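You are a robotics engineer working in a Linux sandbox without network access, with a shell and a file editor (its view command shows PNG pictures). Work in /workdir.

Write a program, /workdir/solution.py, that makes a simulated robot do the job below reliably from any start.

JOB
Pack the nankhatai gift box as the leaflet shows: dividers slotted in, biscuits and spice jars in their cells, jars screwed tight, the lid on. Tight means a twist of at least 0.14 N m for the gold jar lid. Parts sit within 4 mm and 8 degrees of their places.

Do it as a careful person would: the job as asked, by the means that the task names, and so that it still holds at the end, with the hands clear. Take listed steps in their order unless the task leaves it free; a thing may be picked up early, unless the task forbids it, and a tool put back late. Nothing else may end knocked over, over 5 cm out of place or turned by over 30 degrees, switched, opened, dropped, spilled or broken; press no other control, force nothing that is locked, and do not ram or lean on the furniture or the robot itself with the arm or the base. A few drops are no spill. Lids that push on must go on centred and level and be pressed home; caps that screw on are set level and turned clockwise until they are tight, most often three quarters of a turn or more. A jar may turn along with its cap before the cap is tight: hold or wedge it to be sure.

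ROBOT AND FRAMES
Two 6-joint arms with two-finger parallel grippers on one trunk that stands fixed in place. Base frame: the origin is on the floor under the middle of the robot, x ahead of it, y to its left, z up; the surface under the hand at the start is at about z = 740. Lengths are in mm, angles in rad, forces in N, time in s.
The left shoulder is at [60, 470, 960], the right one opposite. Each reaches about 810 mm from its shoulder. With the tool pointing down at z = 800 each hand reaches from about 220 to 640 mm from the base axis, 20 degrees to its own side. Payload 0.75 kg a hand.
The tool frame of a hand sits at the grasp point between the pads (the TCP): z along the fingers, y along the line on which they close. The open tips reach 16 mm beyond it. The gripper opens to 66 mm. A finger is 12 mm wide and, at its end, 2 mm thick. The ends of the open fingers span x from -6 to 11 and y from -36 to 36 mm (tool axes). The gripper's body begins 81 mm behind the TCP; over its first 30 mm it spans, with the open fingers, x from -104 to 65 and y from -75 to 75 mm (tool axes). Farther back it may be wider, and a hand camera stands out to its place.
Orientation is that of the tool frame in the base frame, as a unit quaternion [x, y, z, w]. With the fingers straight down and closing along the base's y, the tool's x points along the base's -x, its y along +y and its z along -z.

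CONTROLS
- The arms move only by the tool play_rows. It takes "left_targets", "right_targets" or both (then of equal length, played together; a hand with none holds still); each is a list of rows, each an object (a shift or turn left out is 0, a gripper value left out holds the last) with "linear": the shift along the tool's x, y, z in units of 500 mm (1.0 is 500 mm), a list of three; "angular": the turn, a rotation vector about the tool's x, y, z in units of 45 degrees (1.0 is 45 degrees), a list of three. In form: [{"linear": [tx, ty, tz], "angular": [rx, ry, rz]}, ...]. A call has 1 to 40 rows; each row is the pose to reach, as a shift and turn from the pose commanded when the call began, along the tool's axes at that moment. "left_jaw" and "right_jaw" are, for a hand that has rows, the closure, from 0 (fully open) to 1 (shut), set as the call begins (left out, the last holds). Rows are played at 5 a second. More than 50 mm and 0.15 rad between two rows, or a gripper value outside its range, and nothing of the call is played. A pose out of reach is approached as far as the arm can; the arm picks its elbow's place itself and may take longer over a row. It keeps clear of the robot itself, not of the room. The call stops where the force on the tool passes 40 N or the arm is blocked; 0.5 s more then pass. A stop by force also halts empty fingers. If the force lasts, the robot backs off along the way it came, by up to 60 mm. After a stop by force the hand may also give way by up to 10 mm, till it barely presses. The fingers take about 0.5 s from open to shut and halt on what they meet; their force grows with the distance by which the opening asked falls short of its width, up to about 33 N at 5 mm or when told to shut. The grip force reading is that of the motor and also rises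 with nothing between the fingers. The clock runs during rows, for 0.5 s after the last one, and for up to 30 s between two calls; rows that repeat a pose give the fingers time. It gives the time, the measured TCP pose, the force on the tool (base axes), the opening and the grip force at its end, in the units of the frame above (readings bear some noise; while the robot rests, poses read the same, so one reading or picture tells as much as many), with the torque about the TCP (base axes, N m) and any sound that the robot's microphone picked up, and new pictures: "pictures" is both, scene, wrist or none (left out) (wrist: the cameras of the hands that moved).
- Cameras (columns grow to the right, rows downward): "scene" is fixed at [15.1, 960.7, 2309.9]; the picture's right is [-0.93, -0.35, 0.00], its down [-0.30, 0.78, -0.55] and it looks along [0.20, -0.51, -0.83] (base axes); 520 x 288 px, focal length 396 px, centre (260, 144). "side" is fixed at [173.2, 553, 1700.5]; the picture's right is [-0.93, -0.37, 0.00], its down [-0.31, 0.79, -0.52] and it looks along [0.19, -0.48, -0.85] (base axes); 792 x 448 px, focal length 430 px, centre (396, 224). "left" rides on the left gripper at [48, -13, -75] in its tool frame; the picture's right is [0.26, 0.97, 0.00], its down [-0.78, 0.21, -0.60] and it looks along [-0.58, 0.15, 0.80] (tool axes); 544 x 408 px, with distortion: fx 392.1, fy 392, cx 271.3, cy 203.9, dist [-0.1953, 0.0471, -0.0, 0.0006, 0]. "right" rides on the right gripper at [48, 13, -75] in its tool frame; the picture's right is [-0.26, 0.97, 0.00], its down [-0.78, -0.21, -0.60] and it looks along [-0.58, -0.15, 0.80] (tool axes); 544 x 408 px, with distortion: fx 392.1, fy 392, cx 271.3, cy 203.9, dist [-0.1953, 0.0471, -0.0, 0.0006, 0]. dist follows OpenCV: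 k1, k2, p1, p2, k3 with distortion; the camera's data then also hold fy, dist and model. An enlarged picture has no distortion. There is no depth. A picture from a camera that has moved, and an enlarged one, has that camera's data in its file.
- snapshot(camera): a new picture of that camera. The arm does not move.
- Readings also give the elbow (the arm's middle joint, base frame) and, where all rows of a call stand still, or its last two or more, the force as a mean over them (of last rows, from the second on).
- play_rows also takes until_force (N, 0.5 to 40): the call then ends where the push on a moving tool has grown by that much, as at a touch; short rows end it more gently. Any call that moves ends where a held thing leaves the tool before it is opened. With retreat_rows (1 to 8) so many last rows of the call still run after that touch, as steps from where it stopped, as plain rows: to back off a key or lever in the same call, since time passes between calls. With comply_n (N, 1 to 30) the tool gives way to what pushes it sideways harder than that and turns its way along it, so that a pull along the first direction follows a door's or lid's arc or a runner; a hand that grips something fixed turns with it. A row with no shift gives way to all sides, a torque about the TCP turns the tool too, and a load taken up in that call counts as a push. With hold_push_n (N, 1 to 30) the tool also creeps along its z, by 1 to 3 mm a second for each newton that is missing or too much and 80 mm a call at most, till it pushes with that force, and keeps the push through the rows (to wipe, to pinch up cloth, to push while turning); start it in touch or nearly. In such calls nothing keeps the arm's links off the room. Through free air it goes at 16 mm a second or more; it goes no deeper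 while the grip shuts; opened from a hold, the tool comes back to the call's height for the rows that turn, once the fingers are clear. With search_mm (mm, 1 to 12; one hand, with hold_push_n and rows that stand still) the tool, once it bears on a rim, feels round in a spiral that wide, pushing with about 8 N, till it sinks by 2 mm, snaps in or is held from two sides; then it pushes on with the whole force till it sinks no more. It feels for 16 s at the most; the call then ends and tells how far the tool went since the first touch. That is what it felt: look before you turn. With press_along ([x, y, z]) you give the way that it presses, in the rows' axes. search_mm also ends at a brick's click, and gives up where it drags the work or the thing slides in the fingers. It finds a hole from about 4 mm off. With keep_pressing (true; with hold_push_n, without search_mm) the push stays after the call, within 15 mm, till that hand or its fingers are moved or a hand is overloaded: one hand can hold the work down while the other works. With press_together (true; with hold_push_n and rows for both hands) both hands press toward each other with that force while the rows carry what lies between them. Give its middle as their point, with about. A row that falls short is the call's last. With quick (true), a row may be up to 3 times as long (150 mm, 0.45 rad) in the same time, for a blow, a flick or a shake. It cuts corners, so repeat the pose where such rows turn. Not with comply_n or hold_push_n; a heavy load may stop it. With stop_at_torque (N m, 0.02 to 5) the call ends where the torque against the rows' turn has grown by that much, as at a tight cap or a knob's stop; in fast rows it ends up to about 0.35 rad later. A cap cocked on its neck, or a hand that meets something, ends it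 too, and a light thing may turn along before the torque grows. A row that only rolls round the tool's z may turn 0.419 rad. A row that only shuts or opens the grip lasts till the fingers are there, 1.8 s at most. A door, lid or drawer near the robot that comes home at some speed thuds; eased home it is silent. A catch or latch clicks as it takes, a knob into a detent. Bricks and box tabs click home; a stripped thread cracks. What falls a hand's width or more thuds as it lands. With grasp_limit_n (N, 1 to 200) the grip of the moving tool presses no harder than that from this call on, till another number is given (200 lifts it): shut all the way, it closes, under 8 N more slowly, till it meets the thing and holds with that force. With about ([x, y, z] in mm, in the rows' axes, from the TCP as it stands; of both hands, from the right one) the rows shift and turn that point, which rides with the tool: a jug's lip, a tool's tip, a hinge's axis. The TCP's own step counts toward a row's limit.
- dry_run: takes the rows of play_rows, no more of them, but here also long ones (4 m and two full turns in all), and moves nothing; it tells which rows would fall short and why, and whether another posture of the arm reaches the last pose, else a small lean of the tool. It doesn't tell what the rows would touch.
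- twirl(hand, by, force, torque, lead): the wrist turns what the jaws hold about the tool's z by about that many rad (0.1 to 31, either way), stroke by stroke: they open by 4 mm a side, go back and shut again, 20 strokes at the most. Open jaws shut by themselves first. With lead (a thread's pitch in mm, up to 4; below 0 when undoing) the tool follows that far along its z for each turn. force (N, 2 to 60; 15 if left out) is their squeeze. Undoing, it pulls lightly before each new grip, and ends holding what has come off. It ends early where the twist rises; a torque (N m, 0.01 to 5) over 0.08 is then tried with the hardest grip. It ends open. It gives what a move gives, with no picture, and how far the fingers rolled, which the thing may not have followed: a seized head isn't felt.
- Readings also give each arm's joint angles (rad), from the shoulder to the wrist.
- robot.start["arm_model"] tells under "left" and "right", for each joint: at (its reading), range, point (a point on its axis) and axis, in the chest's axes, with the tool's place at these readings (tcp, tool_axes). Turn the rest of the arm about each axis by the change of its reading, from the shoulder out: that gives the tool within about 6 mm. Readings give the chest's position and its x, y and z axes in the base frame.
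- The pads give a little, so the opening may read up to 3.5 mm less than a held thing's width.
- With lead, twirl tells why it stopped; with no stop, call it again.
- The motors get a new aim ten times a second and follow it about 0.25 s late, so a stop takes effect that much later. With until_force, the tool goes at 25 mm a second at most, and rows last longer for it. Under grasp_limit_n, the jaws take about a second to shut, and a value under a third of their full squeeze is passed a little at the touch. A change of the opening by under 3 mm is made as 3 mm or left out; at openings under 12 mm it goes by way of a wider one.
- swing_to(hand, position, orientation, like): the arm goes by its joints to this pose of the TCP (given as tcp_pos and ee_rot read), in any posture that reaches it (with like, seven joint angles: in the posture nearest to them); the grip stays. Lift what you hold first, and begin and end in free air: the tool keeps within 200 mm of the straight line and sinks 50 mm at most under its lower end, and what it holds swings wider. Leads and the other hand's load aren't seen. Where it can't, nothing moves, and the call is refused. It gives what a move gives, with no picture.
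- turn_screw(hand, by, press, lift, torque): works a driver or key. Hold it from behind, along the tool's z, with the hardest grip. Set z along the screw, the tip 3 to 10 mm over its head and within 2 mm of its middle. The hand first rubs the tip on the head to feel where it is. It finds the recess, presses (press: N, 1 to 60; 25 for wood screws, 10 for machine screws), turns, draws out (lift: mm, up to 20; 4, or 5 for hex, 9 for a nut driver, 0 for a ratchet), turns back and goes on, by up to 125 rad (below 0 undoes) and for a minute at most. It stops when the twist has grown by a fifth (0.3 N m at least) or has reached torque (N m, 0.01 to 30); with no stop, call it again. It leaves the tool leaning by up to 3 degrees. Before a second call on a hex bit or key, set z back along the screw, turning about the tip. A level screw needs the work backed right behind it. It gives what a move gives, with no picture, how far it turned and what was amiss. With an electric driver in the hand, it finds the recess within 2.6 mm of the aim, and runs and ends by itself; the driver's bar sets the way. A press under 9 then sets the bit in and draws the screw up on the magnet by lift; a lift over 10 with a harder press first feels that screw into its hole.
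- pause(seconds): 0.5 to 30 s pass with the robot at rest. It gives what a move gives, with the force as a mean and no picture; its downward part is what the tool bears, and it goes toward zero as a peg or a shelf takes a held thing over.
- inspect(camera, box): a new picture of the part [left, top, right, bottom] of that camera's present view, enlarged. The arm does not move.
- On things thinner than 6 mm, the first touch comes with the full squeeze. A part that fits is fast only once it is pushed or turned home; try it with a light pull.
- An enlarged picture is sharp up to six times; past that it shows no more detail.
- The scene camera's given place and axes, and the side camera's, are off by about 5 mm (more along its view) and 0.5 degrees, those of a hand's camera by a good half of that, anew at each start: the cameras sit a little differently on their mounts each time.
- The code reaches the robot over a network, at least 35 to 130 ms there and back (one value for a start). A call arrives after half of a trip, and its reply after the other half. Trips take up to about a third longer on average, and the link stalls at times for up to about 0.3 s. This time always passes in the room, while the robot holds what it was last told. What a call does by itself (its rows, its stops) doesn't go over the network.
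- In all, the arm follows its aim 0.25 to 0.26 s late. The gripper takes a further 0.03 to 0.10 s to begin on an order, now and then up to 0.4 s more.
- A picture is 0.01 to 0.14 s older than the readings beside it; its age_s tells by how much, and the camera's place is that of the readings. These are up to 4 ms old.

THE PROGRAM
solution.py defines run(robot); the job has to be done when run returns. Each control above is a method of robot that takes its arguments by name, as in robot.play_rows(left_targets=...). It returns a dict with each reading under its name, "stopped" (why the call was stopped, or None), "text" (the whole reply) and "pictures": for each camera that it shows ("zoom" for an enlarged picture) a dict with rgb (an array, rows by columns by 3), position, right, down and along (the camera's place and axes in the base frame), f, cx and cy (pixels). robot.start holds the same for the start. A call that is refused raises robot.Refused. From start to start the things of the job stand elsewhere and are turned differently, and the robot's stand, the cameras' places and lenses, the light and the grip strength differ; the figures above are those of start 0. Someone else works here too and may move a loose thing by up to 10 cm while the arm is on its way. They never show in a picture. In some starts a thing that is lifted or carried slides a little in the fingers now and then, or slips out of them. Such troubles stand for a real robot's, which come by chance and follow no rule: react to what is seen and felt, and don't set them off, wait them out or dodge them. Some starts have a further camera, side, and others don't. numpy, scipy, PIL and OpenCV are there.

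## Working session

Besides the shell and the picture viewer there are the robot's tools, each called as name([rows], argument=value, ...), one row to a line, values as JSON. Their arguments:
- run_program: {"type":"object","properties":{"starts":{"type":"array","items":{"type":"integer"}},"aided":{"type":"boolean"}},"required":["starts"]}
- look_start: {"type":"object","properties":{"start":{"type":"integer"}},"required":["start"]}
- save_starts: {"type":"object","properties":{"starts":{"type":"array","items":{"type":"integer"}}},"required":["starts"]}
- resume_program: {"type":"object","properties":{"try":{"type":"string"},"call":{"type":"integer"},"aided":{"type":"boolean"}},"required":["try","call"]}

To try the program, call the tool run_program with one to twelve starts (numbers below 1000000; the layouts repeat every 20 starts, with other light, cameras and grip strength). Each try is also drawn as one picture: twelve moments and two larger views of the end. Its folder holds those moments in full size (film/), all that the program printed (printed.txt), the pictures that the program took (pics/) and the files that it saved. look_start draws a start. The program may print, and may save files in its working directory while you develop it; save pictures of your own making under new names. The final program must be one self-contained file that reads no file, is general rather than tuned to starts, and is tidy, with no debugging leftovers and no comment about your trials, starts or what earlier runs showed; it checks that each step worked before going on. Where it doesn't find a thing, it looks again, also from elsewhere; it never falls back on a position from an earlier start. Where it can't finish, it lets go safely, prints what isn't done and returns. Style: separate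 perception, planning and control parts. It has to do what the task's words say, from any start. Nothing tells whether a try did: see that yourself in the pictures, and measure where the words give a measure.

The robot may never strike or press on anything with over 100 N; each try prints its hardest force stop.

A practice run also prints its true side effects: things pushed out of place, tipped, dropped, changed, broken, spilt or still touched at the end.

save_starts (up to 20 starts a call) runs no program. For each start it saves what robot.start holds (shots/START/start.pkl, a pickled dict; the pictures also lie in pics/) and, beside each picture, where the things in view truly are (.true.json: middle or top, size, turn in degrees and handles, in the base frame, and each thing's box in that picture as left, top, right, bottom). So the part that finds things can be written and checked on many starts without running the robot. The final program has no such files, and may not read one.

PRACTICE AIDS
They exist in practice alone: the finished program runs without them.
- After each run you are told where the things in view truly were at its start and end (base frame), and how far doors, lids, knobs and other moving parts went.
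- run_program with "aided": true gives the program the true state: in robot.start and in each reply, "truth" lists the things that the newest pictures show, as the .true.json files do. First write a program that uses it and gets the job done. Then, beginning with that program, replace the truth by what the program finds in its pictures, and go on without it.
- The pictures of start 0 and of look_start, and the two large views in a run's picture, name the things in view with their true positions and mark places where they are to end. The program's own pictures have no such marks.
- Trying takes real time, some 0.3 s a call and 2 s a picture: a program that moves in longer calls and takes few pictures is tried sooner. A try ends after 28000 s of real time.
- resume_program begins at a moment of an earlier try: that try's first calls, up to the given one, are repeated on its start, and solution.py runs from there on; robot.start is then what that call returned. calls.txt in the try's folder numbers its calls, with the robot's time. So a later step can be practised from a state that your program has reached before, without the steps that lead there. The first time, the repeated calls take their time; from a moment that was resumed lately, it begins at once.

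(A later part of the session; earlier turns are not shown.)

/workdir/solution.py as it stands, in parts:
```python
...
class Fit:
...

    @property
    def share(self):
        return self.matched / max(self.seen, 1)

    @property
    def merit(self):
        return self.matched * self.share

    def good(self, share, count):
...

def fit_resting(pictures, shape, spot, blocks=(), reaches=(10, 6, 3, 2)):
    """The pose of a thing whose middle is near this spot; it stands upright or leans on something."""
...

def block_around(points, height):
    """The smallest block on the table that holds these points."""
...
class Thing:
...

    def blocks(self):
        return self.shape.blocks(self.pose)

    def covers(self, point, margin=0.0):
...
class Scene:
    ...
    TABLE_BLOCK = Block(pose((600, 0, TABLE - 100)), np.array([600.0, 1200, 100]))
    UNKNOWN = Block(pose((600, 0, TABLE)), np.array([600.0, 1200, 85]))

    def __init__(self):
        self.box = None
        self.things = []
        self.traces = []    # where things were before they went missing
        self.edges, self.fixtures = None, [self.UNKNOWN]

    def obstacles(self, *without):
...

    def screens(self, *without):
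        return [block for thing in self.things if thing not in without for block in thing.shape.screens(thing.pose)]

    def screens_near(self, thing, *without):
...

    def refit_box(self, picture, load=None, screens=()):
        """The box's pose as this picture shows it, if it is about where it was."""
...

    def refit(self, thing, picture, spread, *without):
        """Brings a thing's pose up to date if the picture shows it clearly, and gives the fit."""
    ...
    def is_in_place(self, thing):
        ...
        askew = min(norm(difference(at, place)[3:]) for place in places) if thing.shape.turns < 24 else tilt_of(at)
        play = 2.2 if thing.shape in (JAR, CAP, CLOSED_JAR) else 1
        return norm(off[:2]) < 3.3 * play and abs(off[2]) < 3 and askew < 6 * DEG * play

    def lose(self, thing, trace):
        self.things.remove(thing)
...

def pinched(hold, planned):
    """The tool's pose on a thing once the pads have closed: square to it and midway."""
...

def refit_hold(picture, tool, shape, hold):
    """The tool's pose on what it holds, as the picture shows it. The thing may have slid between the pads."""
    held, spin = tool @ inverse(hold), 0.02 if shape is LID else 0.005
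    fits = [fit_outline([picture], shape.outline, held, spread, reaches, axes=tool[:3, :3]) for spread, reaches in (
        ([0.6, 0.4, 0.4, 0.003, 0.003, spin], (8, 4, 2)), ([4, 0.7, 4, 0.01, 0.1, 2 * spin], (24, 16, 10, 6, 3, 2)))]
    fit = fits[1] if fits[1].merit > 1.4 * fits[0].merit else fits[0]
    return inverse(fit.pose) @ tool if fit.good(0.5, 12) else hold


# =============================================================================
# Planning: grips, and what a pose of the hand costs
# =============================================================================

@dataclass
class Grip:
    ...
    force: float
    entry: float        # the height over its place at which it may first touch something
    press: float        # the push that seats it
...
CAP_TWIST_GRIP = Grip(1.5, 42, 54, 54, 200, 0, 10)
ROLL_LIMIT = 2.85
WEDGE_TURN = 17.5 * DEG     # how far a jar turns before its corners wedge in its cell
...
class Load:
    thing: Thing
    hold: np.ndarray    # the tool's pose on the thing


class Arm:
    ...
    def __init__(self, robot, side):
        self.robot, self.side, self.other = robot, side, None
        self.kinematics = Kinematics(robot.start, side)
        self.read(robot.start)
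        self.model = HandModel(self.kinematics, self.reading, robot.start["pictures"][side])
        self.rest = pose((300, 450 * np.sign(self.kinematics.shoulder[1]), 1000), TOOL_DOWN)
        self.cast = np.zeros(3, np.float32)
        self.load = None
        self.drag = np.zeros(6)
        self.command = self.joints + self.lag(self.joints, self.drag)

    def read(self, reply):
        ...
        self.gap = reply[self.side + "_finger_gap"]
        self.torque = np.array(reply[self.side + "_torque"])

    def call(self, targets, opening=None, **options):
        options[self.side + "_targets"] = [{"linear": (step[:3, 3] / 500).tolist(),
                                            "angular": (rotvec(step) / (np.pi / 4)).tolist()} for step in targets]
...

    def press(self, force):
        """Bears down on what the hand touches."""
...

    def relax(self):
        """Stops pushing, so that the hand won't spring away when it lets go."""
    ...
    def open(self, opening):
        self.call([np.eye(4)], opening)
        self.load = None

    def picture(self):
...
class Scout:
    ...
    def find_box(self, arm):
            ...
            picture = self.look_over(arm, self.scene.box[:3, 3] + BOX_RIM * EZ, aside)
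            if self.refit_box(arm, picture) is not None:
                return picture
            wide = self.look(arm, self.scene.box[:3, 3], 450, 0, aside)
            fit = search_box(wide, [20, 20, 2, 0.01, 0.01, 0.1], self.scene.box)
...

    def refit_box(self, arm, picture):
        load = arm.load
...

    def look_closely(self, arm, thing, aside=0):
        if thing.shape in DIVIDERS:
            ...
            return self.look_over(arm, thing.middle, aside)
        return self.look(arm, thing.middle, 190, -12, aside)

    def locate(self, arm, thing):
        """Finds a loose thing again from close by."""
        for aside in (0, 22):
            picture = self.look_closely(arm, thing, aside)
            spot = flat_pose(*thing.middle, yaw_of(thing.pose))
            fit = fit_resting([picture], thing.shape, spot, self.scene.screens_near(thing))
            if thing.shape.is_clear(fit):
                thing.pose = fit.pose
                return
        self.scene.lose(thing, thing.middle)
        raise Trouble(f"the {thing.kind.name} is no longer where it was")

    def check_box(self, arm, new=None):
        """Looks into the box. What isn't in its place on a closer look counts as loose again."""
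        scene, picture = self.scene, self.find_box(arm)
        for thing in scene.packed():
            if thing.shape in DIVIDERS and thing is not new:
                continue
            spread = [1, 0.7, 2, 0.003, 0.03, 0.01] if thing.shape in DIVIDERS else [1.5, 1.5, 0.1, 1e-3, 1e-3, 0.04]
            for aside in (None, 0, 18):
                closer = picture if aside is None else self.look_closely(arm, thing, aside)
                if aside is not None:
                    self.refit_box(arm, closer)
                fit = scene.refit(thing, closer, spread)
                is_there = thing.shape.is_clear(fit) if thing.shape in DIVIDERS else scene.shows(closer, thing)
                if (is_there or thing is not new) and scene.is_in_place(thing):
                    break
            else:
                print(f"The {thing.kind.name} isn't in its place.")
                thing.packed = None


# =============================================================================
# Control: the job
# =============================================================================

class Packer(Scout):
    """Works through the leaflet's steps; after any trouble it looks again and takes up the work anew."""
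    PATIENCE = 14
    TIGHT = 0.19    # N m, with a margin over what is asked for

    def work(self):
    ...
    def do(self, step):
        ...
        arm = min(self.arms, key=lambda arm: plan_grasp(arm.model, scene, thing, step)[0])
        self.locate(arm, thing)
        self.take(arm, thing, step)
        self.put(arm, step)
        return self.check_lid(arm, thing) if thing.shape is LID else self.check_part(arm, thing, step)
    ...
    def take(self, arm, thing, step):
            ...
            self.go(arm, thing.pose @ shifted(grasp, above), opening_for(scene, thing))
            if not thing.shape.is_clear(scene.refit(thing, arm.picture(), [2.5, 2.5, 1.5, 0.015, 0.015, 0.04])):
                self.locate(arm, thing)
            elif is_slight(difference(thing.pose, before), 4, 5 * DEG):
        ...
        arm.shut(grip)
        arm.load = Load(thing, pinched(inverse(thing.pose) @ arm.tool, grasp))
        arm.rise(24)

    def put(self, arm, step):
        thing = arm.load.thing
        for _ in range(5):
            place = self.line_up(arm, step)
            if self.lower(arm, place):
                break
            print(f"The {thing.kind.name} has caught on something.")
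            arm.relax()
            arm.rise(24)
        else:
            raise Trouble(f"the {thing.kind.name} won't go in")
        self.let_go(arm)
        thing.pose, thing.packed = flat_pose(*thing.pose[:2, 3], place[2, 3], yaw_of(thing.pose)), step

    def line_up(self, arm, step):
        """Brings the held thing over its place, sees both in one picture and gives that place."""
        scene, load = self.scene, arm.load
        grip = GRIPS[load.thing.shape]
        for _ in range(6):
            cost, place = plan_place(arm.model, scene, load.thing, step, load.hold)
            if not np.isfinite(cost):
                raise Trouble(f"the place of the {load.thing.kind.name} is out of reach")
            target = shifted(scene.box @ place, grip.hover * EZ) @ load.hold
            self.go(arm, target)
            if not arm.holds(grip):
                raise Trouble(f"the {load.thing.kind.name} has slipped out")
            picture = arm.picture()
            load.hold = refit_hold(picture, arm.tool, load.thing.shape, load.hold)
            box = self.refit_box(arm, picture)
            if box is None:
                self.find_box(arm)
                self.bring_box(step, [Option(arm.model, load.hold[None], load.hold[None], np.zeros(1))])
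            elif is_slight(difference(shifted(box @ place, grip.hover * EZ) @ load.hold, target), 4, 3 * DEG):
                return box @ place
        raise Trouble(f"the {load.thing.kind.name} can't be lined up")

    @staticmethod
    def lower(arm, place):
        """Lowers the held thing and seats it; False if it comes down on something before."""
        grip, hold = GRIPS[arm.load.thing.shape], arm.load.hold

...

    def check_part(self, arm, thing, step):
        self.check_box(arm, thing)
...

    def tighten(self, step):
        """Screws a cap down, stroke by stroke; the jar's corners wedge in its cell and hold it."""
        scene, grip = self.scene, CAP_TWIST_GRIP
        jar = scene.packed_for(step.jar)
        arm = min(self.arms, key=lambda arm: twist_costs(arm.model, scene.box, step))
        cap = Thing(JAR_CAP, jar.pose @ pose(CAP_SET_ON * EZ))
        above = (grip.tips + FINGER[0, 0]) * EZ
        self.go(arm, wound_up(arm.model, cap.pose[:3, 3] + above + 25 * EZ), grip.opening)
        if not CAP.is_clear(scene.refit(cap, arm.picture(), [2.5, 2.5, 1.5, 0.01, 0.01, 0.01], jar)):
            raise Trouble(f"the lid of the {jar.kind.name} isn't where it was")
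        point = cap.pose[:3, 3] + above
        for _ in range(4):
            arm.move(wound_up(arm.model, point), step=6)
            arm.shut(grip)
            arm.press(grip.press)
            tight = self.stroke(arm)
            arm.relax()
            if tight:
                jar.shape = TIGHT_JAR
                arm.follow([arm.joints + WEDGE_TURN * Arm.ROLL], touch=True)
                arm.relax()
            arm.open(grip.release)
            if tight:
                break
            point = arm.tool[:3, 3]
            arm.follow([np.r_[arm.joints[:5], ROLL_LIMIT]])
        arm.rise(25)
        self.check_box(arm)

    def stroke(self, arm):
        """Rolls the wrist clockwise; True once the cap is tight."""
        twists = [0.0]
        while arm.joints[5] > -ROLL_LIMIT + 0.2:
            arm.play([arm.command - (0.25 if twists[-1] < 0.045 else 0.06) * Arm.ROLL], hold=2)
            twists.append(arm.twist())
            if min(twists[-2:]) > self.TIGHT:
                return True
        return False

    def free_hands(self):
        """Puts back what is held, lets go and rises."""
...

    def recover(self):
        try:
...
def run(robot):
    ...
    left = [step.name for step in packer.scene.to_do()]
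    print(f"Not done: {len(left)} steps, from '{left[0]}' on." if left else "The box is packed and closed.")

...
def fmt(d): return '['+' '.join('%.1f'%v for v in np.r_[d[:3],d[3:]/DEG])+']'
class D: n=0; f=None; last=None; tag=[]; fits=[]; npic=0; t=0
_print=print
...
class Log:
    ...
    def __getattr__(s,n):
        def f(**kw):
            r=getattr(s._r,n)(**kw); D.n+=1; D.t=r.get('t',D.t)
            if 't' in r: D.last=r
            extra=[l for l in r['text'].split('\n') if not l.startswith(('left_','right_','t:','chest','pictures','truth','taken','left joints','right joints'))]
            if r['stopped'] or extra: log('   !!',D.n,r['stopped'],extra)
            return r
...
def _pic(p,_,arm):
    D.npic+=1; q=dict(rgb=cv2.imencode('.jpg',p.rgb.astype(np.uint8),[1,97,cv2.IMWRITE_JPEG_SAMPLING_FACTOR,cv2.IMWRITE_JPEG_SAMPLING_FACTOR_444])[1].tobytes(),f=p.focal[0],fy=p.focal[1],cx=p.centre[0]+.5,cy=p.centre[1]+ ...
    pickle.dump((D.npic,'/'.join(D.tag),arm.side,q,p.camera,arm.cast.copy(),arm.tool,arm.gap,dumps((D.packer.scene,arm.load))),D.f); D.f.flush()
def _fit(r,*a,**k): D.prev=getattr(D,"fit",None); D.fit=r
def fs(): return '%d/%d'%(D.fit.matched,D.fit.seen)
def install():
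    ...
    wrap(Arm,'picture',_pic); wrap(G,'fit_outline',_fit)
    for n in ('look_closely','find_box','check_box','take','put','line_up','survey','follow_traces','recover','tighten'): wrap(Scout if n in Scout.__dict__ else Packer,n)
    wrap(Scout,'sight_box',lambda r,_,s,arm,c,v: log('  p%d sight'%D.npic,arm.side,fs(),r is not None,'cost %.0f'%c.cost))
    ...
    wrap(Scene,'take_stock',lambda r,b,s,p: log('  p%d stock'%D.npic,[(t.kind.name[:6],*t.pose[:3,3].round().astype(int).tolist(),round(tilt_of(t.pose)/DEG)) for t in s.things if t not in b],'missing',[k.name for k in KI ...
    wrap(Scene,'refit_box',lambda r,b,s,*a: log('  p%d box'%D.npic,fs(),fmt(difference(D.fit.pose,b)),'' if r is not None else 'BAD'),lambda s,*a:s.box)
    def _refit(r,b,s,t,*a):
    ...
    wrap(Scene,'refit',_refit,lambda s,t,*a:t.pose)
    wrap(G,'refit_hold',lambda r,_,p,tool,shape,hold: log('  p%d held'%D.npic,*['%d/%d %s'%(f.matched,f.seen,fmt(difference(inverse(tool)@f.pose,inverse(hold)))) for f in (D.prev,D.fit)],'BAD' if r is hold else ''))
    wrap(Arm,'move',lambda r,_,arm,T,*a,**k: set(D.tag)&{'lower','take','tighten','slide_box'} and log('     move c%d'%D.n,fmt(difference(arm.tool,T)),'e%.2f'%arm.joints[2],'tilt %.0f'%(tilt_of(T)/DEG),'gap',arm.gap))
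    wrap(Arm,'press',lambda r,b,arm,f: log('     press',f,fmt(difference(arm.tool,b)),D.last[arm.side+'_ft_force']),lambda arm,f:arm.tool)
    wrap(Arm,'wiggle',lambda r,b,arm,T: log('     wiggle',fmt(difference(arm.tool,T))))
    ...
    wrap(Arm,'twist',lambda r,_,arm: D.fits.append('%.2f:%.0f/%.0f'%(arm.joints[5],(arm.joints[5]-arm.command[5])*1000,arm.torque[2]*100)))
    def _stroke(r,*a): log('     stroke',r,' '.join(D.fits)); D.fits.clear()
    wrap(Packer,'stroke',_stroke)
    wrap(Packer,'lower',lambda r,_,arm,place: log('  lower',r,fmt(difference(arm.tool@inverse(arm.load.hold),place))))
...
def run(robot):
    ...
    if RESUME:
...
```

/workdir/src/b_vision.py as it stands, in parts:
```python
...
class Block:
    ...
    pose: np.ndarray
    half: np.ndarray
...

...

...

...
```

View /workdir/v/o.png

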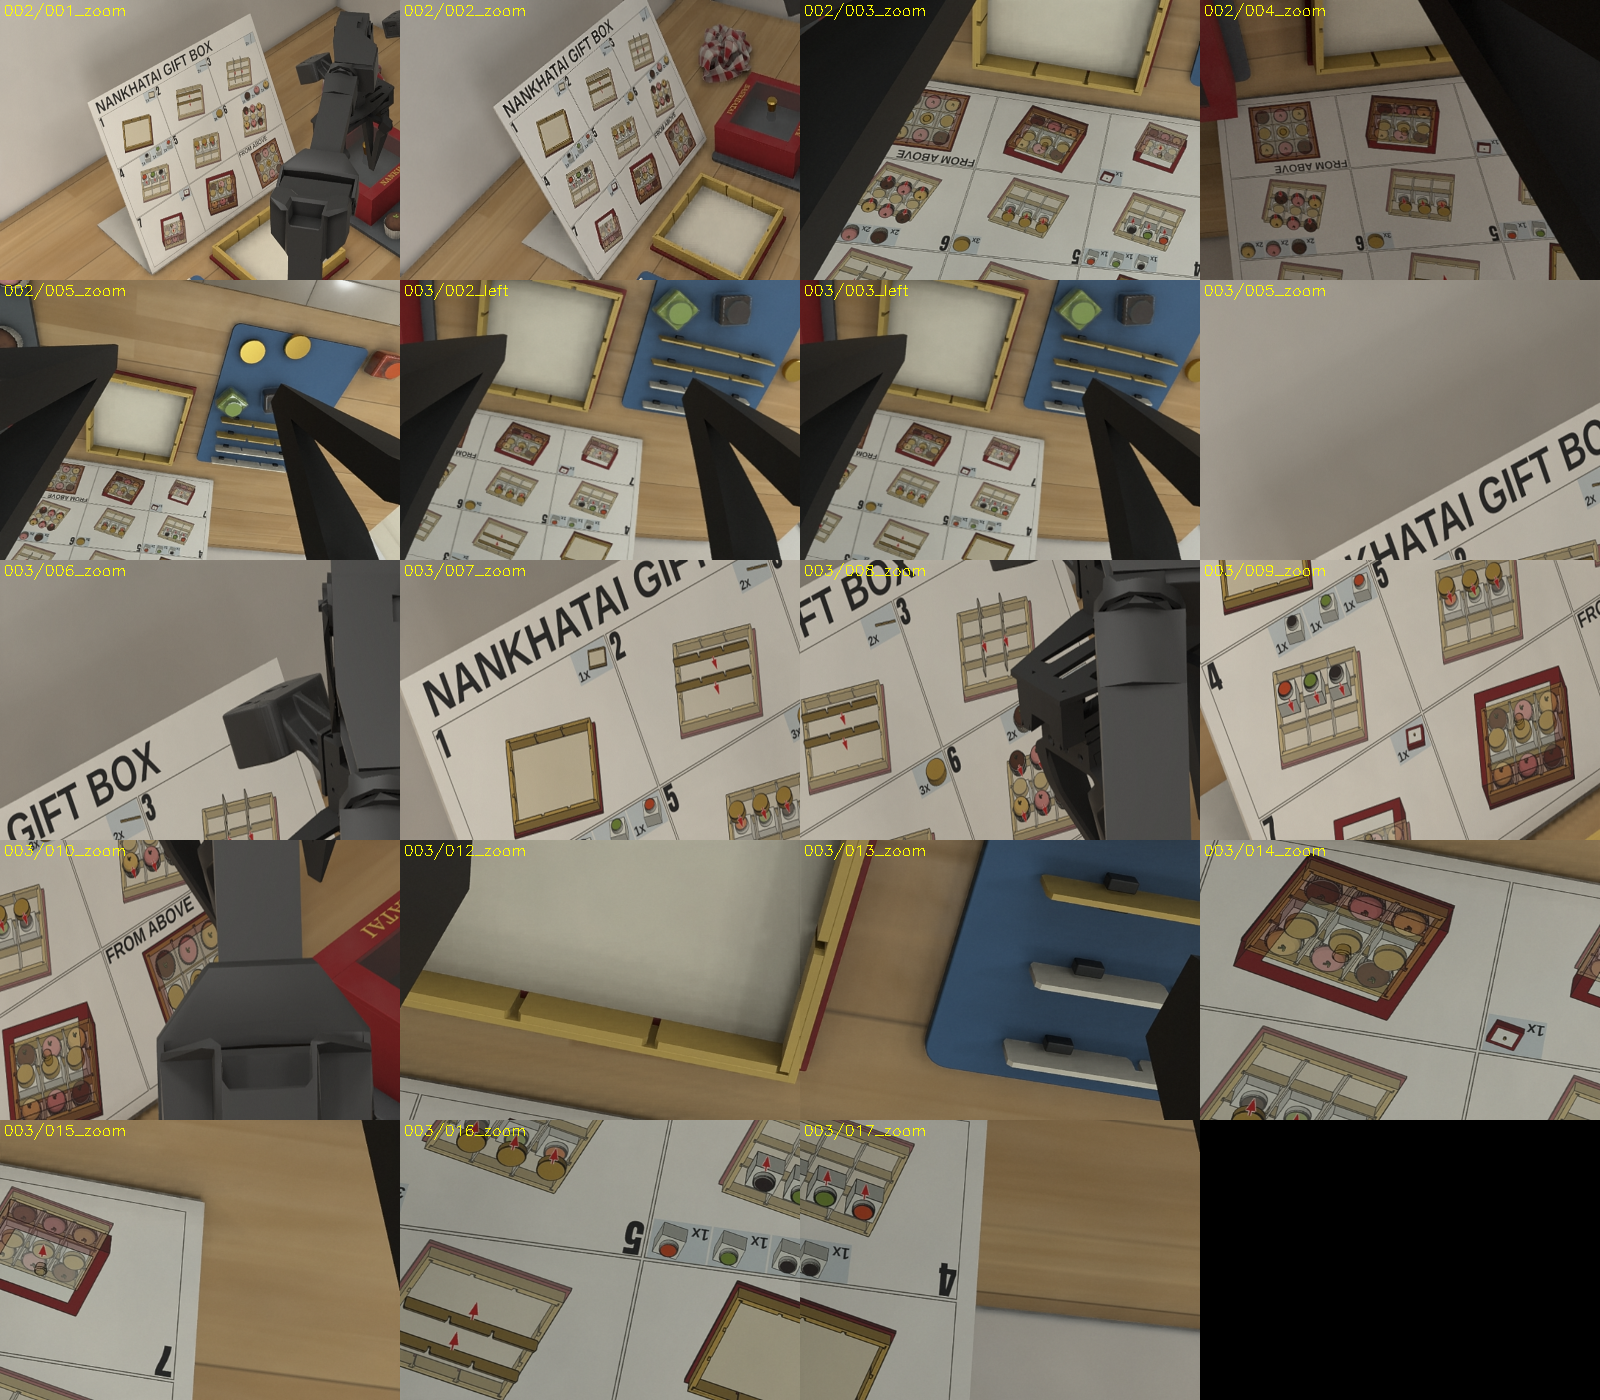

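```bash
cd /workdir; cat > e.py <<'EOF'
from sub import *
sub('c_','LID_WALL, LID_TOP = 4.0, 55.0','LID_WALL, LID_TOP = 3.8, 55.0')
# ---- fit_resting
between('d_','def fit_resting(','def block_around(','''def fit_resting(pictures, shape, spot, supports, blocks):
    """The pose of a thing whose middle is near this spot. It stands at one of these heights, unless it plainly leans."""
    foot, reaches = pose(-shape.middle * EZ), (10, 6, 3, 2)
    if shape in DIVIDERS:
        guesses = [spot @ pose(across * EY) @ foot for across in (0, -2, 2, -4, 4, -6, 6, -9, 9, -12, 12)]
        return best_fit(pictures, shape.outline, guesses, UPRIGHT, reaches[1:], blocks)
    spots = [spot @ flat_pose(0, 0, 0, yaw * DEG) for yaw in {4: (0, 30, 60), 2: (0, 90)}.get(shape.turns, (0,))]
    leans = [0 * EX] + ([] if shape is LID else list(0.28 * RADIAL[::8]))
    guesses = [nudged(at, np.r_[0, 0, 0, lean]) @ foot for at in spots for lean in leans]
    leaning = best_fit(pictures, shape.outline, guesses, LEANING, reaches, blocks)
    guesses = [flat_pose(*at[:2, 3], height, yaw_of(at))
               for at in spots + [leaning.pose @ inverse(foot)] for height in supports]
    upright = best_fit(pictures, shape.outline, guesses, UPRIGHT, reaches, blocks)
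    return leaning if leaning.merit > (1.05 if len(supports) > 1 else 1.3) * upright.merit else upright


''')
# ---- scene
sub('f_','''        self.traces = []    # where things were before they went missing
''','''        self.traces = []    # where things were before they went missing
        self.misses = []    # the kinds and places of all things that weren't there on a closer look
''')
sub('f_','''    def screens(self, *without):
        return [block for thing in self.things if thing not in without for block in thing.shape.screens(thing.pose)]
''','''    def screens(self):
        return [block for thing in self.things for block in thing.shape.screens(thing.pose)]
''')
between('f_','    def refit_box(','    def refit(self','''    def refit_box(self, picture):
        """Brings the box's pose up to date if the picture shows it about where it was, and tells whether it does."""
        fit = fit_outline([picture], self.outline, self.box, [5, 5, 1, 0.004, 0.004, 0.05], (20, 12, 6, 3, 2),
                          self.screens())
        is_seen = fit.good(0.45, 30)
        if is_seen:
            self.move_box(fit.pose)
        return is_seen

''')
sub('f_','''        play = 2.2 if thing.shape in (JAR, CAP, CLOSED_JAR) else 1
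''','''        play = {JAR: 3.3, CLOSED_JAR: 3.3, CAP: 2.2}.get(thing.shape, 1)
''')
between('f_','    def lose(','def pinched(','''    def lose(self, thing):
        self.things.remove(thing)
        self.traces.append(np.r_[thing.middle[:2], TABLE])
        self.misses.append((thing.kind, thing.middle))

    def is_vacant(self, point):
        tall = [block for block in self.fixtures if block.half[2] > MAT] + box_blocks(self.box)[1:]
        return (beyond_table(self.edges, point) < 0 and point[0] < self.FARTHEST
                and all(block.aside(point) > 10 for block in tall)
                and not any(thing.covers(point, 8) for thing in self.things))

    def supports(self, shape, point):
        """The heights of what a thing may stand on at this point."""
        if box_blocks(self.box)[0].aside(point) < 0:
            return [TABLE + BOX_FLOOR]
        aside = min((block.aside(point) for block in self.fixtures if block.half[2] < MAT), default=np.inf)
        return [TABLE] * bool(aside > -8) + [TABLE + MAT] * bool(aside < shape.solids[0][0][0] + 8)

    def take_stock(self, pictures):
        """Finds the parts that are neither packed nor known already; the clearest sightings count first."""
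        found = []
        for kind in filter(self.missing, KINDS):
            spots = [spot for spot in spots_of(kind, pictures)
                     if self.is_vacant(spot[:3, 3]) and clearest(pictures, spot[:3, 3], 1)]
            for spot in spots[:self.missing(kind) + 4]:
                point = spot[:3, 3]
                fit = fit_resting(clearest(pictures, point, 4), kind.shape, spot, self.supports(kind.shape, point),
                                  self.screens())
                doubts = sum(missed is kind and norm(place - point) < 25 for missed, place in self.misses)
                if fit.good(kind.shape.proof * (0.85 + 0.15 * doubts), 20):
                    found.append((fit.share / kind.shape.proof - 0.3 * doubts, Thing(kind, fit.pose)))
        for _, thing in sorted(found, key=lambda sighting: -sighting[0]):
            if self.missing(thing.kind) and self.is_vacant(thing.middle):
                self.things.append(thing)


''')
sub('f_','''    UNKNOWN = Block(pose((600, 0, TABLE)), np.array([600.0, 1200, 85]))
''','''    UNKNOWN = Block(pose((600, 0, TABLE)), np.array([600.0, 1200, 85]))
    FARTHEST = 735.0    # no hand can take what lies farther ahead
''')
between('f_','def refit_hold(',None,'''def refit_hold(picture, tool, shape, hold):
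    """The tool's pose on what it holds, as the picture shows it. The thing may have slid or swung between the pads."""
    def fit(spread, reaches, swing=0 * EX):
        start = tool @ pose(PAD, turn(swing)) @ pose(-PAD) @ inverse(hold)
        return fit_outline([picture], shape.outline, tool @ inverse(hold), spread, reaches, (), start, tool[:3, :3])

    spin = 0.02 if shape is LID else 0.005
    swings = [0 * EX, 0.14 * EY, -0.14 * EY] + [0.07 * EZ, -0.07 * EZ] * (shape is LID)
    near = fit([0.6, 0.4, 0.4, 0.003, 0.003, spin], (4, 2))
    far = max((fit([4, 0.7, 4, 0.01, 0.1, 2 * spin], (14, 8, 4, 2), swing) for swing in swings),
              key=lambda candidate: candidate.merit)
    best = far if far.merit > 1.4 * near.merit else near
    return inverse(best.pose) @ tool if best.good(0.5, 12) else hold
''')
# ---- grips
between('g_','    entry: float ','ROLL_LIMIT =','''    entry: float = 21   # the height over its place at which it may first touch something
    press: float = 0    # the push that seats it
    slack: float = 4    # how high over its place it may seem to be when it is seated
    hover: float = 36   # the height over its place at which it is lined up
    drop: float = 0     # the height over its place to which it is lowered without pressing
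    offsets: tuple = (0,)
    yaws: tuple = (0,)
    leans: tuple = (0,)


DIVIDER_GRIP = Grip(9, 2.5, 20, 14, 200, press=8, slack=6.5, offsets=(0, -15, 15, -41, 41, -73, 73),
                    leans=np.arange(-24, 25, 4) * DEG)
JAR_GRIP = Grip(23, 46, 64, 53, 20, press=1.5)
GRIPS = {LONG: DIVIDER_GRIP, SHORT: DIVIDER_GRIP, JAR: JAR_GRIP, CLOSED_JAR: JAR_GRIP,
         TIGHT_JAR: Grip(39, 42, 54, 54, 200, press=1.5, yaws=(0, np.pi / 4)),
         CAP: Grip(3, 42, 60, 52, 200, entry=6.5, press=2.5, slack=2, hover=24, drop=2),
         BISCUIT: Grip(14, 49, 62, 53, 4, slack=5.5, drop=2.5),
         LID: Grip(60, 24, 45, 45, 200, press=18, slack=3, hover=60, yaws=np.arange(0, 180, 15) * DEG)}
WALL_GRIP = Grip(BOX_RIM - 12, 8, 20, 18, 25)
TWIST_GRIP = Grip(40, 42, 54, 54, 200, press=4.5)
''')
# ---- arm
sub('h_','''    hold: np.ndarray    # the tool's pose on the thing
''','''    hold: np.ndarray    # the tool's pose on the thing
    origin: np.ndarray  # where the thing was taken from
''')
sub('h_','''        self.kinematics = Kinematics(robot.start, side)
        self.read(robot.start)
''','''        self.kinematics = Kinematics(robot.start, side)
        self.load = None
        self.read(robot.start)
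''')
sub('h_','''        self.load = None
        self.drag = np.zeros(6)
''','''        self.drag = np.zeros(6)
''')
sub('h_','''        self.torque = np.array(reply[self.side + "_torque"])
''','''        self.torque = np.array(reply[self.side + "_torque"])
        if self.load:
            self.load.thing.pose = self.tool @ inverse(self.load.hold)
''')
between('h_','    def press(','    def relax(','''    def press(self, target, force, roll=0.0):
        """Bears down on what the hand touches, straight over the target, and rolls the wrist on by this much."""
        over = shifted(target, (self.tool - target)[2, 3] * EZ)
        q, lower = self.model.joints(shifted(over, np.outer([0, -3], EZ)))
        self.drag = np.clip(self.drag + (lower - q) / self.REVERSAL, -1, 1)
        heights = self.kinematics.forward(q + 1e-3 * np.eye(7, 6))[:, 2, 3]
        command = q + self.lag(q, self.drag) - force * (heights[:6] - heights[6]) / self.STIFFNESS
        self.play([np.r_[command[:5], self.command[5] + roll]], hold=2)

''')
sub('h_','''        self.call([np.eye(4)], opening)
        self.load = None
''','''        self.load = None
        self.call([np.eye(4)], opening)
''')
# ---- scout
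sub('i_','''            if self.refit_box(arm, picture) is not None:
                return picture
''','''            if self.scene.refit_box(picture):
                return picture
''')
between('i_','    def refit_box(self, arm','    def look_closely','')
sub('i_','''        return self.look(arm, thing.middle, 190, -12, aside)
''','''        return self.look(arm, thing.middle, 190, 8 if thing.shape is CAP else -12, aside)
''')
between('i_','    def locate(','# ====','''    def locate(self, arm, thing):
        """Finds a loose thing again from close by."""
        scene = self.scene
        for aside in (0, 22):
            picture = self.look_closely(arm, thing, aside)
            fit = fit_resting([picture], thing.shape, flat_pose(*thing.middle, yaw_of(thing.pose)),
                              scene.supports(thing.shape, thing.middle), scene.screens_near(thing))
            if thing.shape.is_clear(fit):
                thing.pose = fit.pose
                return
        scene.lose(thing)
        raise Trouble(f"the {thing.kind.name} is no longer where it was")

    def measure(self, arm, thing, aside=0):
        """A close picture of a packed thing, by which it and the box are brought up to date."""
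        picture = self.look_closely(arm, thing, aside)
        self.scene.refit_box(picture)
        return picture, self.scene.refit(thing, picture, thing.play)

    def check_box(self, arm, new=None):
        """Looks into the box. What isn't in its place on a closer look counts as loose again."""
        scene, overview = self.scene, self.find_box(arm)
        for thing in scene.packed():
            if thing.shape in DIVIDERS and thing is not new:
                continue
            for aside in (None, 0, 18):
                if aside is None:
                    picture, fit = overview, scene.refit(thing, overview, thing.play)
                else:
                    picture, fit = self.measure(arm, thing, aside)
                is_there = thing.shape.is_clear(fit) if thing.shape in DIVIDERS else scene.shows(picture, thing)
                if (is_there or thing is not new) and scene.is_in_place(thing):
                    break
            else:
                print(f"The {thing.kind.name} isn't in its place.")
                thing.packed = None


''')
sub('f_','''    def blocks(self):
        return self.shape.blocks(self.pose)
''','''    @property
    def play(self):
        """How far it may be from where it was packed, along and about its own axes."""
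        return [1, 0.7, 2, 0.003, 0.03, 0.01] if self.shape in DIVIDERS else [1.5, 1.5, 0.1, 0.001, 0.001, 0.04]

    def blocks(self):
        return self.shape.blocks(self.pose)
''')
# ---- packer
sub('i_','''    TIGHT = 0.19    # N m, with a margin over what is asked for
''','''    TIGHT = 0.18        # N m, with a margin over what is asked for
    FULL_THREAD = 5.5   # rad; a cap that feels tight sooner is tried once more
''')
sub('i_','''        self.locate(arm, thing)
        self.take(arm, thing, step)
''','''        if step.jar:
            self.measure(arm, scene.packed_for(step.jar))
        self.locate(arm, thing)
        self.take(arm, thing, step)
''')
sub('i_','''            if not thing.shape.is_clear(scene.refit(thing, arm.picture(), [2.5, 2.5, 1.5, 0.015, 0.015, 0.04])):
''','''            lean = 0.015 + 0.4 * tilt_of(thing.pose)
            if not thing.shape.is_clear(scene.refit(thing, arm.picture(), [2.5, 2.5, 1.5, lean, lean, 0.04])):
''')
sub('i_','pinched(inverse(thing.pose) @ arm.tool, grasp))','pinched(inverse(thing.pose) @ arm.tool, grasp), thing.pose)')
between('i_','    def put(self','    def check_part(','''    def put(self, arm, step):
        thing = arm.load.thing
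        for attempt in range(5):
            place = self.line_up(arm, step)
            if self.lower(arm, place) < GRIPS[thing.shape].slack + 0.4 * attempt:
                break
            print(f"The {thing.kind.name} has caught on something.")
            arm.relax()
            arm.rise(24)
            if step.jar:
                self.measure(arm.other, self.scene.packed_for(step.jar))
        else:
            raise Trouble(f"the {thing.kind.name} won't go in")
        self.let_go(arm)
        thing.pose, thing.packed = flat_pose(*thing.pose[:2, 3], place[2, 3], yaw_of(thing.pose)), step

    def line_up(self, arm, step):
        """Brings the held thing over its place, sees both in one picture and gives that place."""
        scene, load = self.scene, arm.load
        grip = GRIPS[load.thing.shape]
        for _ in range(6):
            cost, place = plan_place(arm.model, scene, load.thing, step, load.hold)
            if not np.isfinite(cost):
                raise Trouble(f"the place of the {load.thing.kind.name} is out of reach")
            target = shifted(scene.box @ place, grip.hover * EZ) @ load.hold
            self.go(arm, target)
            if not arm.holds(grip):
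                raise Trouble(f"the {load.thing.kind.name} has slipped out")
            picture = arm.picture()
            load.hold = refit_hold(picture, arm.tool, load.thing.shape, load.hold)
            if not scene.refit_box(picture):
                self.find_box(arm.other)
                self.bring_box(step, [Option(arm.model, load.hold[None], load.hold[None], np.zeros(1))])
            elif is_slight(difference(shifted(scene.box @ place, grip.hover * EZ) @ load.hold, target), 4, 3 * DEG):
                return scene.box @ place
        raise Trouble(f"the {load.thing.kind.name} can't be lined up")

    @staticmethod
    def lower(arm, place):
        """Lowers the held thing, seats it and gives the height over its place at which it has come to rest."""
        thing, hold = arm.load.thing, arm.load.hold
        grip = GRIPS[thing.shape]

        def height():
            return (thing.pose - place)[2, 3]

        def tool_at(level):
            return shifted(place, level * EZ) @ hold

        arm.reach(tool_at(grip.entry + 4))
        for level in sorted({max(grip.entry - 10, grip.drop), grip.drop}, reverse=True):
            arm.move(tool_at(level), step=4, touch=True)
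            if height() > level + 6.5:
                arm.wiggle(tool_at(height() - 7))
                arm.move(tool_at(level), step=4, touch=True)
            if height() > level + 6.5:
                return np.inf
        if grip.press:
            arm.press(tool_at(0), grip.press)
            if height() > grip.slack:
                arm.wiggle(tool_at(height() - 3))
            arm.press(tool_at(0), grip.press)
        return height()

    @staticmethod
    def let_go(arm):
        shape = arm.load.thing.shape
        arm.relax()
        arm.open(GRIPS[shape].release)
        arm.rise(shape.top - GRIPS[shape].tips + 12)

''')
between('i_','    def tighten(','    def recover(','''    def tighten(self, step):
        """Screws a cap down, stroke by stroke; the jar's corners wedge in its cell and hold it."""
        scene, grip = self.scene, TWIST_GRIP
        jar = scene.packed_for(step.jar)
        arm = min(self.arms, key=lambda arm: twist_costs(arm.model, scene.box, step))
        above = (grip.tips + FINGER[0, 0]) * EZ
        self.go(arm, wound_up(arm.model, apply(jar.pose, above + 25 * EZ)), grip.opening)
        picture = arm.picture()
        is_seen = scene.refit_box(picture)
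        cap = Thing(JAR_CAP, jar.pose @ pose(CAP_SET_ON * EZ))
        if not (is_seen and CAP.is_clear(scene.refit(cap, picture, [2.5, 2.5, 1.5, 0.01, 0.01, 0.01], jar))):
            raise Trouble(f"the lid of the {jar.kind.name} isn't where it was")
        axis = apply(scene.box @ step.jar.place, above)
        point, turned, was_stiff = np.r_[cap.pose[:2, 3], axis[2]], 0.0, False
        for _ in range(5):
            arm.move(wound_up(arm.model, point), step=6)
            arm.shut(grip)
            is_stiff = self.stroke(arm, axis)
            arm.relax()
            turned += arm.joints[5] + ROLL_LIMIT
            if is_stiff and (was_stiff or turned > self.FULL_THREAD):
                jar.shape = TIGHT_JAR
                arm.follow([arm.joints - WEDGE_TURN * Arm.ROLL], touch=True)
                arm.relax()
                break
            point, was_stiff = np.r_[arm.tool[:2, 3], axis[2] - 1], is_stiff
            arm.open(grip.release)
            arm.follow([np.r_[arm.joints[:5], -ROLL_LIMIT]])
        jar.pose = flat_pose(*arm.tool[:2, 3], jar.pose[2, 3], yaw_of(scene.box))
        arm.open(grip.release)
        arm.rise(25)
        self.check_box(arm)

    def stroke(self, arm, axis):
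        """Rolls the wrist clockwise round the axis; True once the cap feels tight.

        The hand presses harder as the twist grows, so that the box doesn't turn. The stroke ends
        early where the fingers slip round the cap or slide down it.
        """
        target, twists = wound_up(arm.model, axis), [0.0] * 16
        while arm.joints[5] < ROLL_LIMIT - 0.2 and arm.tool[2, 3] > axis[2] - 4.5 and min(twists[-16:]) < 0.07:
            arm.press(target, TWIST_GRIP.press + 15 * max(twists[-1], 0), 0.3 if twists[-1] < 0.045 else 0.07)
            twists.append(arm.twist())
            if min(twists[-2:]) > self.TIGHT + 0.05 or np.median(twists[-6:]) > self.TIGHT:
                return True
        return False

    def free_hands(self):
        """Puts back what is held, lets go and rises."""
        for arm in self.arms:
            load = arm.load
            arm.relax()
            if load and arm.holds(GRIPS[load.thing.shape]):
                self.go(arm, shifted(load.origin, 30 * EZ) @ load.hold)
                arm.move(load.origin @ load.hold, step=5, touch=True)
                self.let_go(arm)
                continue
            if load:
                fallen = load.thing.pose
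                load.thing.pose = flat_pose(*fallen[:2, 3], load.origin[2, 3], yaw_of(fallen))
            arm.open(min(arm.gap + 10, Arm.OPEN))
            if arm.tool[2, 3] < TABLE + 110:
                arm.rise(50)

''')
sub('i_','''    print(f"Not done: {len(left)} steps, from '{left[0]}' on." if left else "The box is packed and closed.")''',
'''    print("Not done: " + "; ".join(left) + "." if left else "The box is packed and closed.")''')
# ---- dev
sub('dev',"""            if 't' in r: D.last=r
""","""            if 't' in r: D.last=r
            if 'truth' in r: D.truth=r['truth']
""")
sub('dev',"class D: n=0;","class D: truth=None; n=0;")
sub('dev',"dumps((D.packer.scene,arm.load))),D.f); D.f.flush()","dumps((D.packer.scene,arm.load))),D.f); D.f.flush()\n    if D.truth: pickle.dump((D.npic,D.truth),D.tf); D.tf.flush()")
sub('dev',"D.ck=open('ck.pkl','wb');","D.ck=open('ck.pkl','wb'); D.tf=open('truth.pkl','wb');")
sub('dev',"'' if r is not None else 'BAD'),lambda s,*a:s.box)","'' if r else 'BAD'),lambda s,*a:s.box)")
sub('dev',"""    wrap(G,'refit_hold',lambda r,_,p,tool,shape,hold: log('  p%d held'%D.npic,*['%d/%d %s'%(f.matched,f.seen,fmt(difference(inverse(tool)@f.pose,inverse(hold)))) for f in (D.prev,D.fit)],'BAD' if r is hold else ''))""",
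"""    wrap(G,'refit_hold',lambda r,_,p,tool,shape,hold: log('  p%d held'%D.npic,*['%d/%d'%(f.matched,f.seen) for f in D.all],fmt(difference(inverse(r),inverse(hold))),'BAD' if r is hold else ''),lambda *a: D.all.clear())""")
sub('dev','def _fit(r,*a,**k): D.prev=getattr(D,"fit",None); D.fit=r','D.all=[]\ndef _fit(r,*a,**k): D.all.append(r); D.fit=r')
sub('dev',"""    wrap(Arm,'press',lambda r,b,arm,f: log('     press',f,fmt(difference(arm.tool,b)),D.last[arm.side+'_ft_force']),lambda arm,f:arm.tool)""",
"""    def _press(r,b,arm,T,f,roll=0):
        if roll: D.dz=(arm.tool-T)[:3,3]
        else: log('     press',f,fmt(difference(arm.tool,T)),D.last[arm.side+'_ft_force'])
    wrap(Arm,'press',_press)""")
sub('dev',"""D.fits.append('%.2f:%.0f/%.0f'%(arm.joints[5],(arm.command[5]-arm.joints[5])*1000,arm.torque[2]*100)))""","""D.fits.append('%.1f:%.0f(%.1f)'%(arm.joints[5],r*100,D.dz[2])))""")
sub('dev',"log('     stroke',r,' '.join(D.fits))","log('     stroke',r,D.dz,' '.join(D.fits))")
sub('dev',"log('  lower',r,","log('  lower %.1f'%r,")
sub('dev',"'find_box','check_box',","'find_box','measure','check_box',")
EOF
python3 e.py && ./b.sh && python3 -m pyflakes solution.py 2>/dev/null | head; python3 -c "
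import pickle
T=pickle.load(open('truth_all.pkl','rb'))
print(sorted((round(x['centre'][0]),x['name']) for s in T for x in T[s])[-8:])"
```

```text
[(643, 'gift box lid'), (650, 'short divider'), (650, 'short divider'), (650, 'short divider'), (660, 'short divider'), (662, 'short divider'), (700, 'short divider'), (702, 'short divider')]
```

```bash
cd /workdir; nproc; cat > t52.py <<'EOF'
from lib4 import *
rng=np.random.default_rng(0)
out={}
for r in ('031_start86','031_start82'):
    R=raw(r)
    for n,v in R.items():
        tag=v[1].split('/')[-1]
        if tag not in('line_up','tighten','look_closely') or (tag=='look_closely' and 'check_box' not in v[1]): continue
        p=getpic(v); sc=p.scene
        if p.load: p.load.thing.pose=p.tool@inverse(p.load.hold)
        b0=sc.box
        def f():
            return fit_outline([p], sc.outline, sc.box, [5, 5, 1, 0.004, 0.004, 0.05], (20, 12, 6, 3, 2), sc.screens())
        t=f(); fp=[]
        for k in range(12):
            a=rng.uniform(0,7); d=rng.uniform(25,100)
            held=p.load and p.load.thing.pose
            sc.move_box(flat_pose(b0[0,3]+d*np.cos(a),b0[1,3]+d*np.sin(a),TABLE,yaw_of(b0)+rng.normal()*0.05))
            if p.load: p.load.thing.pose=held
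            g=f()
            if norm((g.pose-b0)[:2,3])>8 and g.matched>=30: fp.append(g.share)
            sc.move_box(b0)
        out.setdefault((tag,p.load and p.load.thing.kind.name[-7:]),[]).append('%.2f/%.2f'%(t.share,max(fp,default=0)))
for k,v in out.items(): print(k,*v[:14])
EOF
python3 t52.py
```

```text
2
('line_up', 'divider') 1.00/0.64 1.00/0.38 0.89/0.44 0.81/0.49 0.98/0.94 0.91/0.71 0.79/0.70 0.83/0.42
('line_up', 'hio jar') 0.84/0.46 0.80/0.46 0.80/0.57 0.75/0.68 0.81/0.31 0.89/0.64 0.80/0.34
('line_up', 'ron jar') 0.84/0.38 0.85/0.53 0.86/0.31 0.86/0.36 0.89/0.42
('line_up', 'ove jar') 0.88/0.41 0.89/0.49 0.78/0.31 0.83/0.14
('line_up', 'jar lid') 0.75/0.40 0.87/0.48 0.87/0.48 0.79/0.42 0.75/0.39 0.84/0.47 0.79/0.48 0.79/0.49 0.76/0.38 0.80/0.45
('tighten', None) 0.74/0.31 0.79/0.33 0.83/0.30 0.80/0.23 0.77/0.59 0.93/0.26 0.70/0.53
('look_closely', None) 0.80/0.56 0.78/0.57 0.86/0.48 0.89/0.40 0.75/0.48 0.88/0.37 0.84/0.57 0.86/0.48 0.84/0.37 0.79/0.59 0.84/0.48 0.74/0.53 0.74/0.41 0.79/0.42
('line_up', 'biscuit') 0.84/0.33 0.84/0.59 0.86/0.32 0.76/0.20 0.78/0.36 0.93/0.19
('line_up', 'box lid') 0.49/0.37 0.60/0.37 0.53/0.29 0.53/0.33 0.50/0.32 0.61/0.33
```

```bash
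cd /workdir; cat > e.py <<'EOF'
from sub import *
sub('b_','''    pose: np.ndarray
    information: np.ndarray
    matched: int
    seen: int
''','''    pose: np.ndarray
    information: np.ndarray
    matched: int
    seen: int
    weakest: float  # the share that matched among the edges across the level direction in which it is least
''')
sub('b_','''    """Linear equations for the nudge that lays the outline on the picture's edges.

''','''    """Linear equations for the nudge that lays the outline on the picture's edges, and which have found an edge.

''')
sub('b_','return np.zeros((0, 6)), np.zeros(0), 0','return np.zeros((0, 6)), np.zeros(0), np.zeros(0, bool)')
sub('b_','''    return np.hstack([gain, np.cross(points - part_pose[:3, 3], gain)])[found], distance[found] / grain, len(points)''',
'''    return np.hstack([gain, np.cross(points - part_pose[:3, 3], gain)]), distance / grain, found''')
sub('b_','''        gain, distance = np.vstack([p[0] for p in parts]), np.concatenate([p[1] for p in parts])
''','''        gain, distance, found = map(np.concatenate, zip(*parts))
''')
sub('b_','weight = 1 / (1 + (','weight = found / (1 + (')
sub('b_','''    matched = int((abs(distance - gain @ step) < 1.2).sum())
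    return Fit(current, information, matched, sum(p[2] for p in parts))''','''    matches, ways = found & (abs(distance - gain @ step) < 1.2), unit(gain[:, :2])
    shares = np.linalg.eigvals(np.linalg.solve(ways.T @ ways + 2 * np.eye(2), ways[matches].T @ ways[matches]))
    return Fit(current, information, int(matches.sum()), len(found), shares.real.min())''')
EOF
python3 e.py; sed -i 's/g.matched>=30: fp.append(g.share)/g.matched>=30 and g.share>0.42: fp.append(g.weakest)/; s/(t.share,max/(t.weakest,max/; s/range(12)/range(24)/' t52.py; python3 t52.py
```

```text
('line_up', 'divider') 0.00/0.02 0.85/0.00 0.81/0.80 0.74/0.35 0.75/0.00 0.58/0.27 0.70/0.87 0.79/0.69
('line_up', 'hio jar') 0.81/0.42 0.71/0.63 0.71/0.57 0.70/0.00 0.76/0.00 0.87/0.41 0.73/0.41
('line_up', 'ron jar') 0.80/0.60 0.82/0.65 0.81/0.00 0.83/0.00 0.85/0.10
('line_up', 'ove jar') 0.84/0.00 0.86/0.32 0.72/0.00 0.42/0.00
('line_up', 'jar lid') 0.65/0.22 0.84/0.00 0.84/0.00 0.75/0.00 0.71/0.00 0.77/0.00 0.73/0.29 0.73/0.45 0.69/0.44 0.76/0.38
('tighten', None) 0.70/0.23 0.75/0.00 0.77/0.25 0.77/0.00 0.70/0.00 0.83/0.03 0.57/0.00
('look_closely', None) 0.73/0.49 0.74/0.45 0.73/0.17 0.79/0.09 0.68/0.51 0.76/0.20 0.76/0.55 0.80/0.46 0.74/0.00 0.74/0.51 0.81/0.45 0.69/0.35 0.66/0.37 0.72/0.40
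('line_up', 'biscuit') 0.75/0.43 0.81/0.27 0.80/0.12 0.60/0.00 0.77/0.00 0.77/0.30
('line_up', 'box lid') 0.39/0.06 0.44/0.16 0.41/0.28 0.40/0.00 0.38/0.38 0.48/0.29
```

```bash
cd /workdir; cat show.py; python3 - <<'EOF'
from lib4 import *
ims=[]
for r in ('031_start86','031_start82'):
    for n,v in raw(r).items():
        if v[1].endswith('line_up'):
            p=getpic(v)
            if p.load.thing.shape in DIVIDERS: ims.append(overlay(p,1.0,False))
sheet(ims[:6],3)
EOF
for s in 80 82 83 85 86; do grep -A1 " held " runs/031_start$s/dev.txt | grep " box " | sed 's/.*\[\(.*\)\].*/\1/' | awk '{printf "%.1f/%.1f ", sqrt($1*$1+$2*$2), $6}'; echo; done
```

```text
from lib4 import *
r=sys.argv[1]; R=raw(int(r) if r.isdigit() else r); ns=[int(x) for x in sys.argv[2:]]
sheet([overlay(getpic(R[n]),1.5 if len(ns)<=4 else 1) for n in ns],2 if len(ns)<=4 else 3)
1.4/0.1 0.6/0.0 0.9/0.1 0.3/0.1 2.5/0.2 0.5/-0.4 0.4/-0.2 0.9/0.1 0.3/0.1 0.2/-0.2 0.1/0.1 0.4/0.0 0.3/-0.1 0.1/0.1 0.4/-0.0 1.8/-0.0 0.6/-0.1 0.1/-0.0 0.6/0.4 0.8/-0.1 0.2/0.0 0.2/-0.0 
0.6/-0.2 0.6/-0.0 0.4/-0.1 0.4/-0.1 0.5/-0.1 0.4/0.1 0.4/0.1 0.1/-0.1 0.1/-0.0 0.1/-0.0 0.2/0.1 0.6/-0.1 1.1/-0.2 0.3/-0.0 0.4/-0.1 0.2/0.1 0.1/-0.1 0.3/0.4 
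0.9/-0.1 0.3/0.2 0.5/-0.3 2.2/-0.2 1.2/-0.2 1.3/-0.1 2.1/-0.0 0.5/-0.1 0.5/0.2 0.6/-0.1 0.2/-0.1 0.7/-0.0 0.9/0.2 0.4/-0.1 0.4/-0.1 0.4/-0.2 0.2/-0.1 0.2/-0.0 0.7/0.2 0.1/-0.0 1.1/-0.0 0.7/-0.1 1.9/0.9 3.0/0.5 0.8/0.2 
0.3/-0.1 0.2/0.1 0.4/0.0 0.5/-0.1 0.4/0.0 0.7/0.0 
0.1/-0.3 0.6/0.0 1.1/0.0 0.6/-0.1 0.8/0.1 0.6/-0.0 0.2/-0.0 0.3/-0.1 0.4/-0.1 0.5/0.1 0.4/-0.2 0.1/0.1 0.4/-0.1 0.4/-0.1 0.2/0.0 0.6/0.0 5.6/1.2 1.2/-0.4 0.8/-0.1 1.7/-0.2 1.0/-0.1 1.0/-0.0 0.4/0.2 0.7/0.2 0.8/0.0 0.6/0.0 1.3/-0.1 0.6/0.2 0.4/0.1 
```

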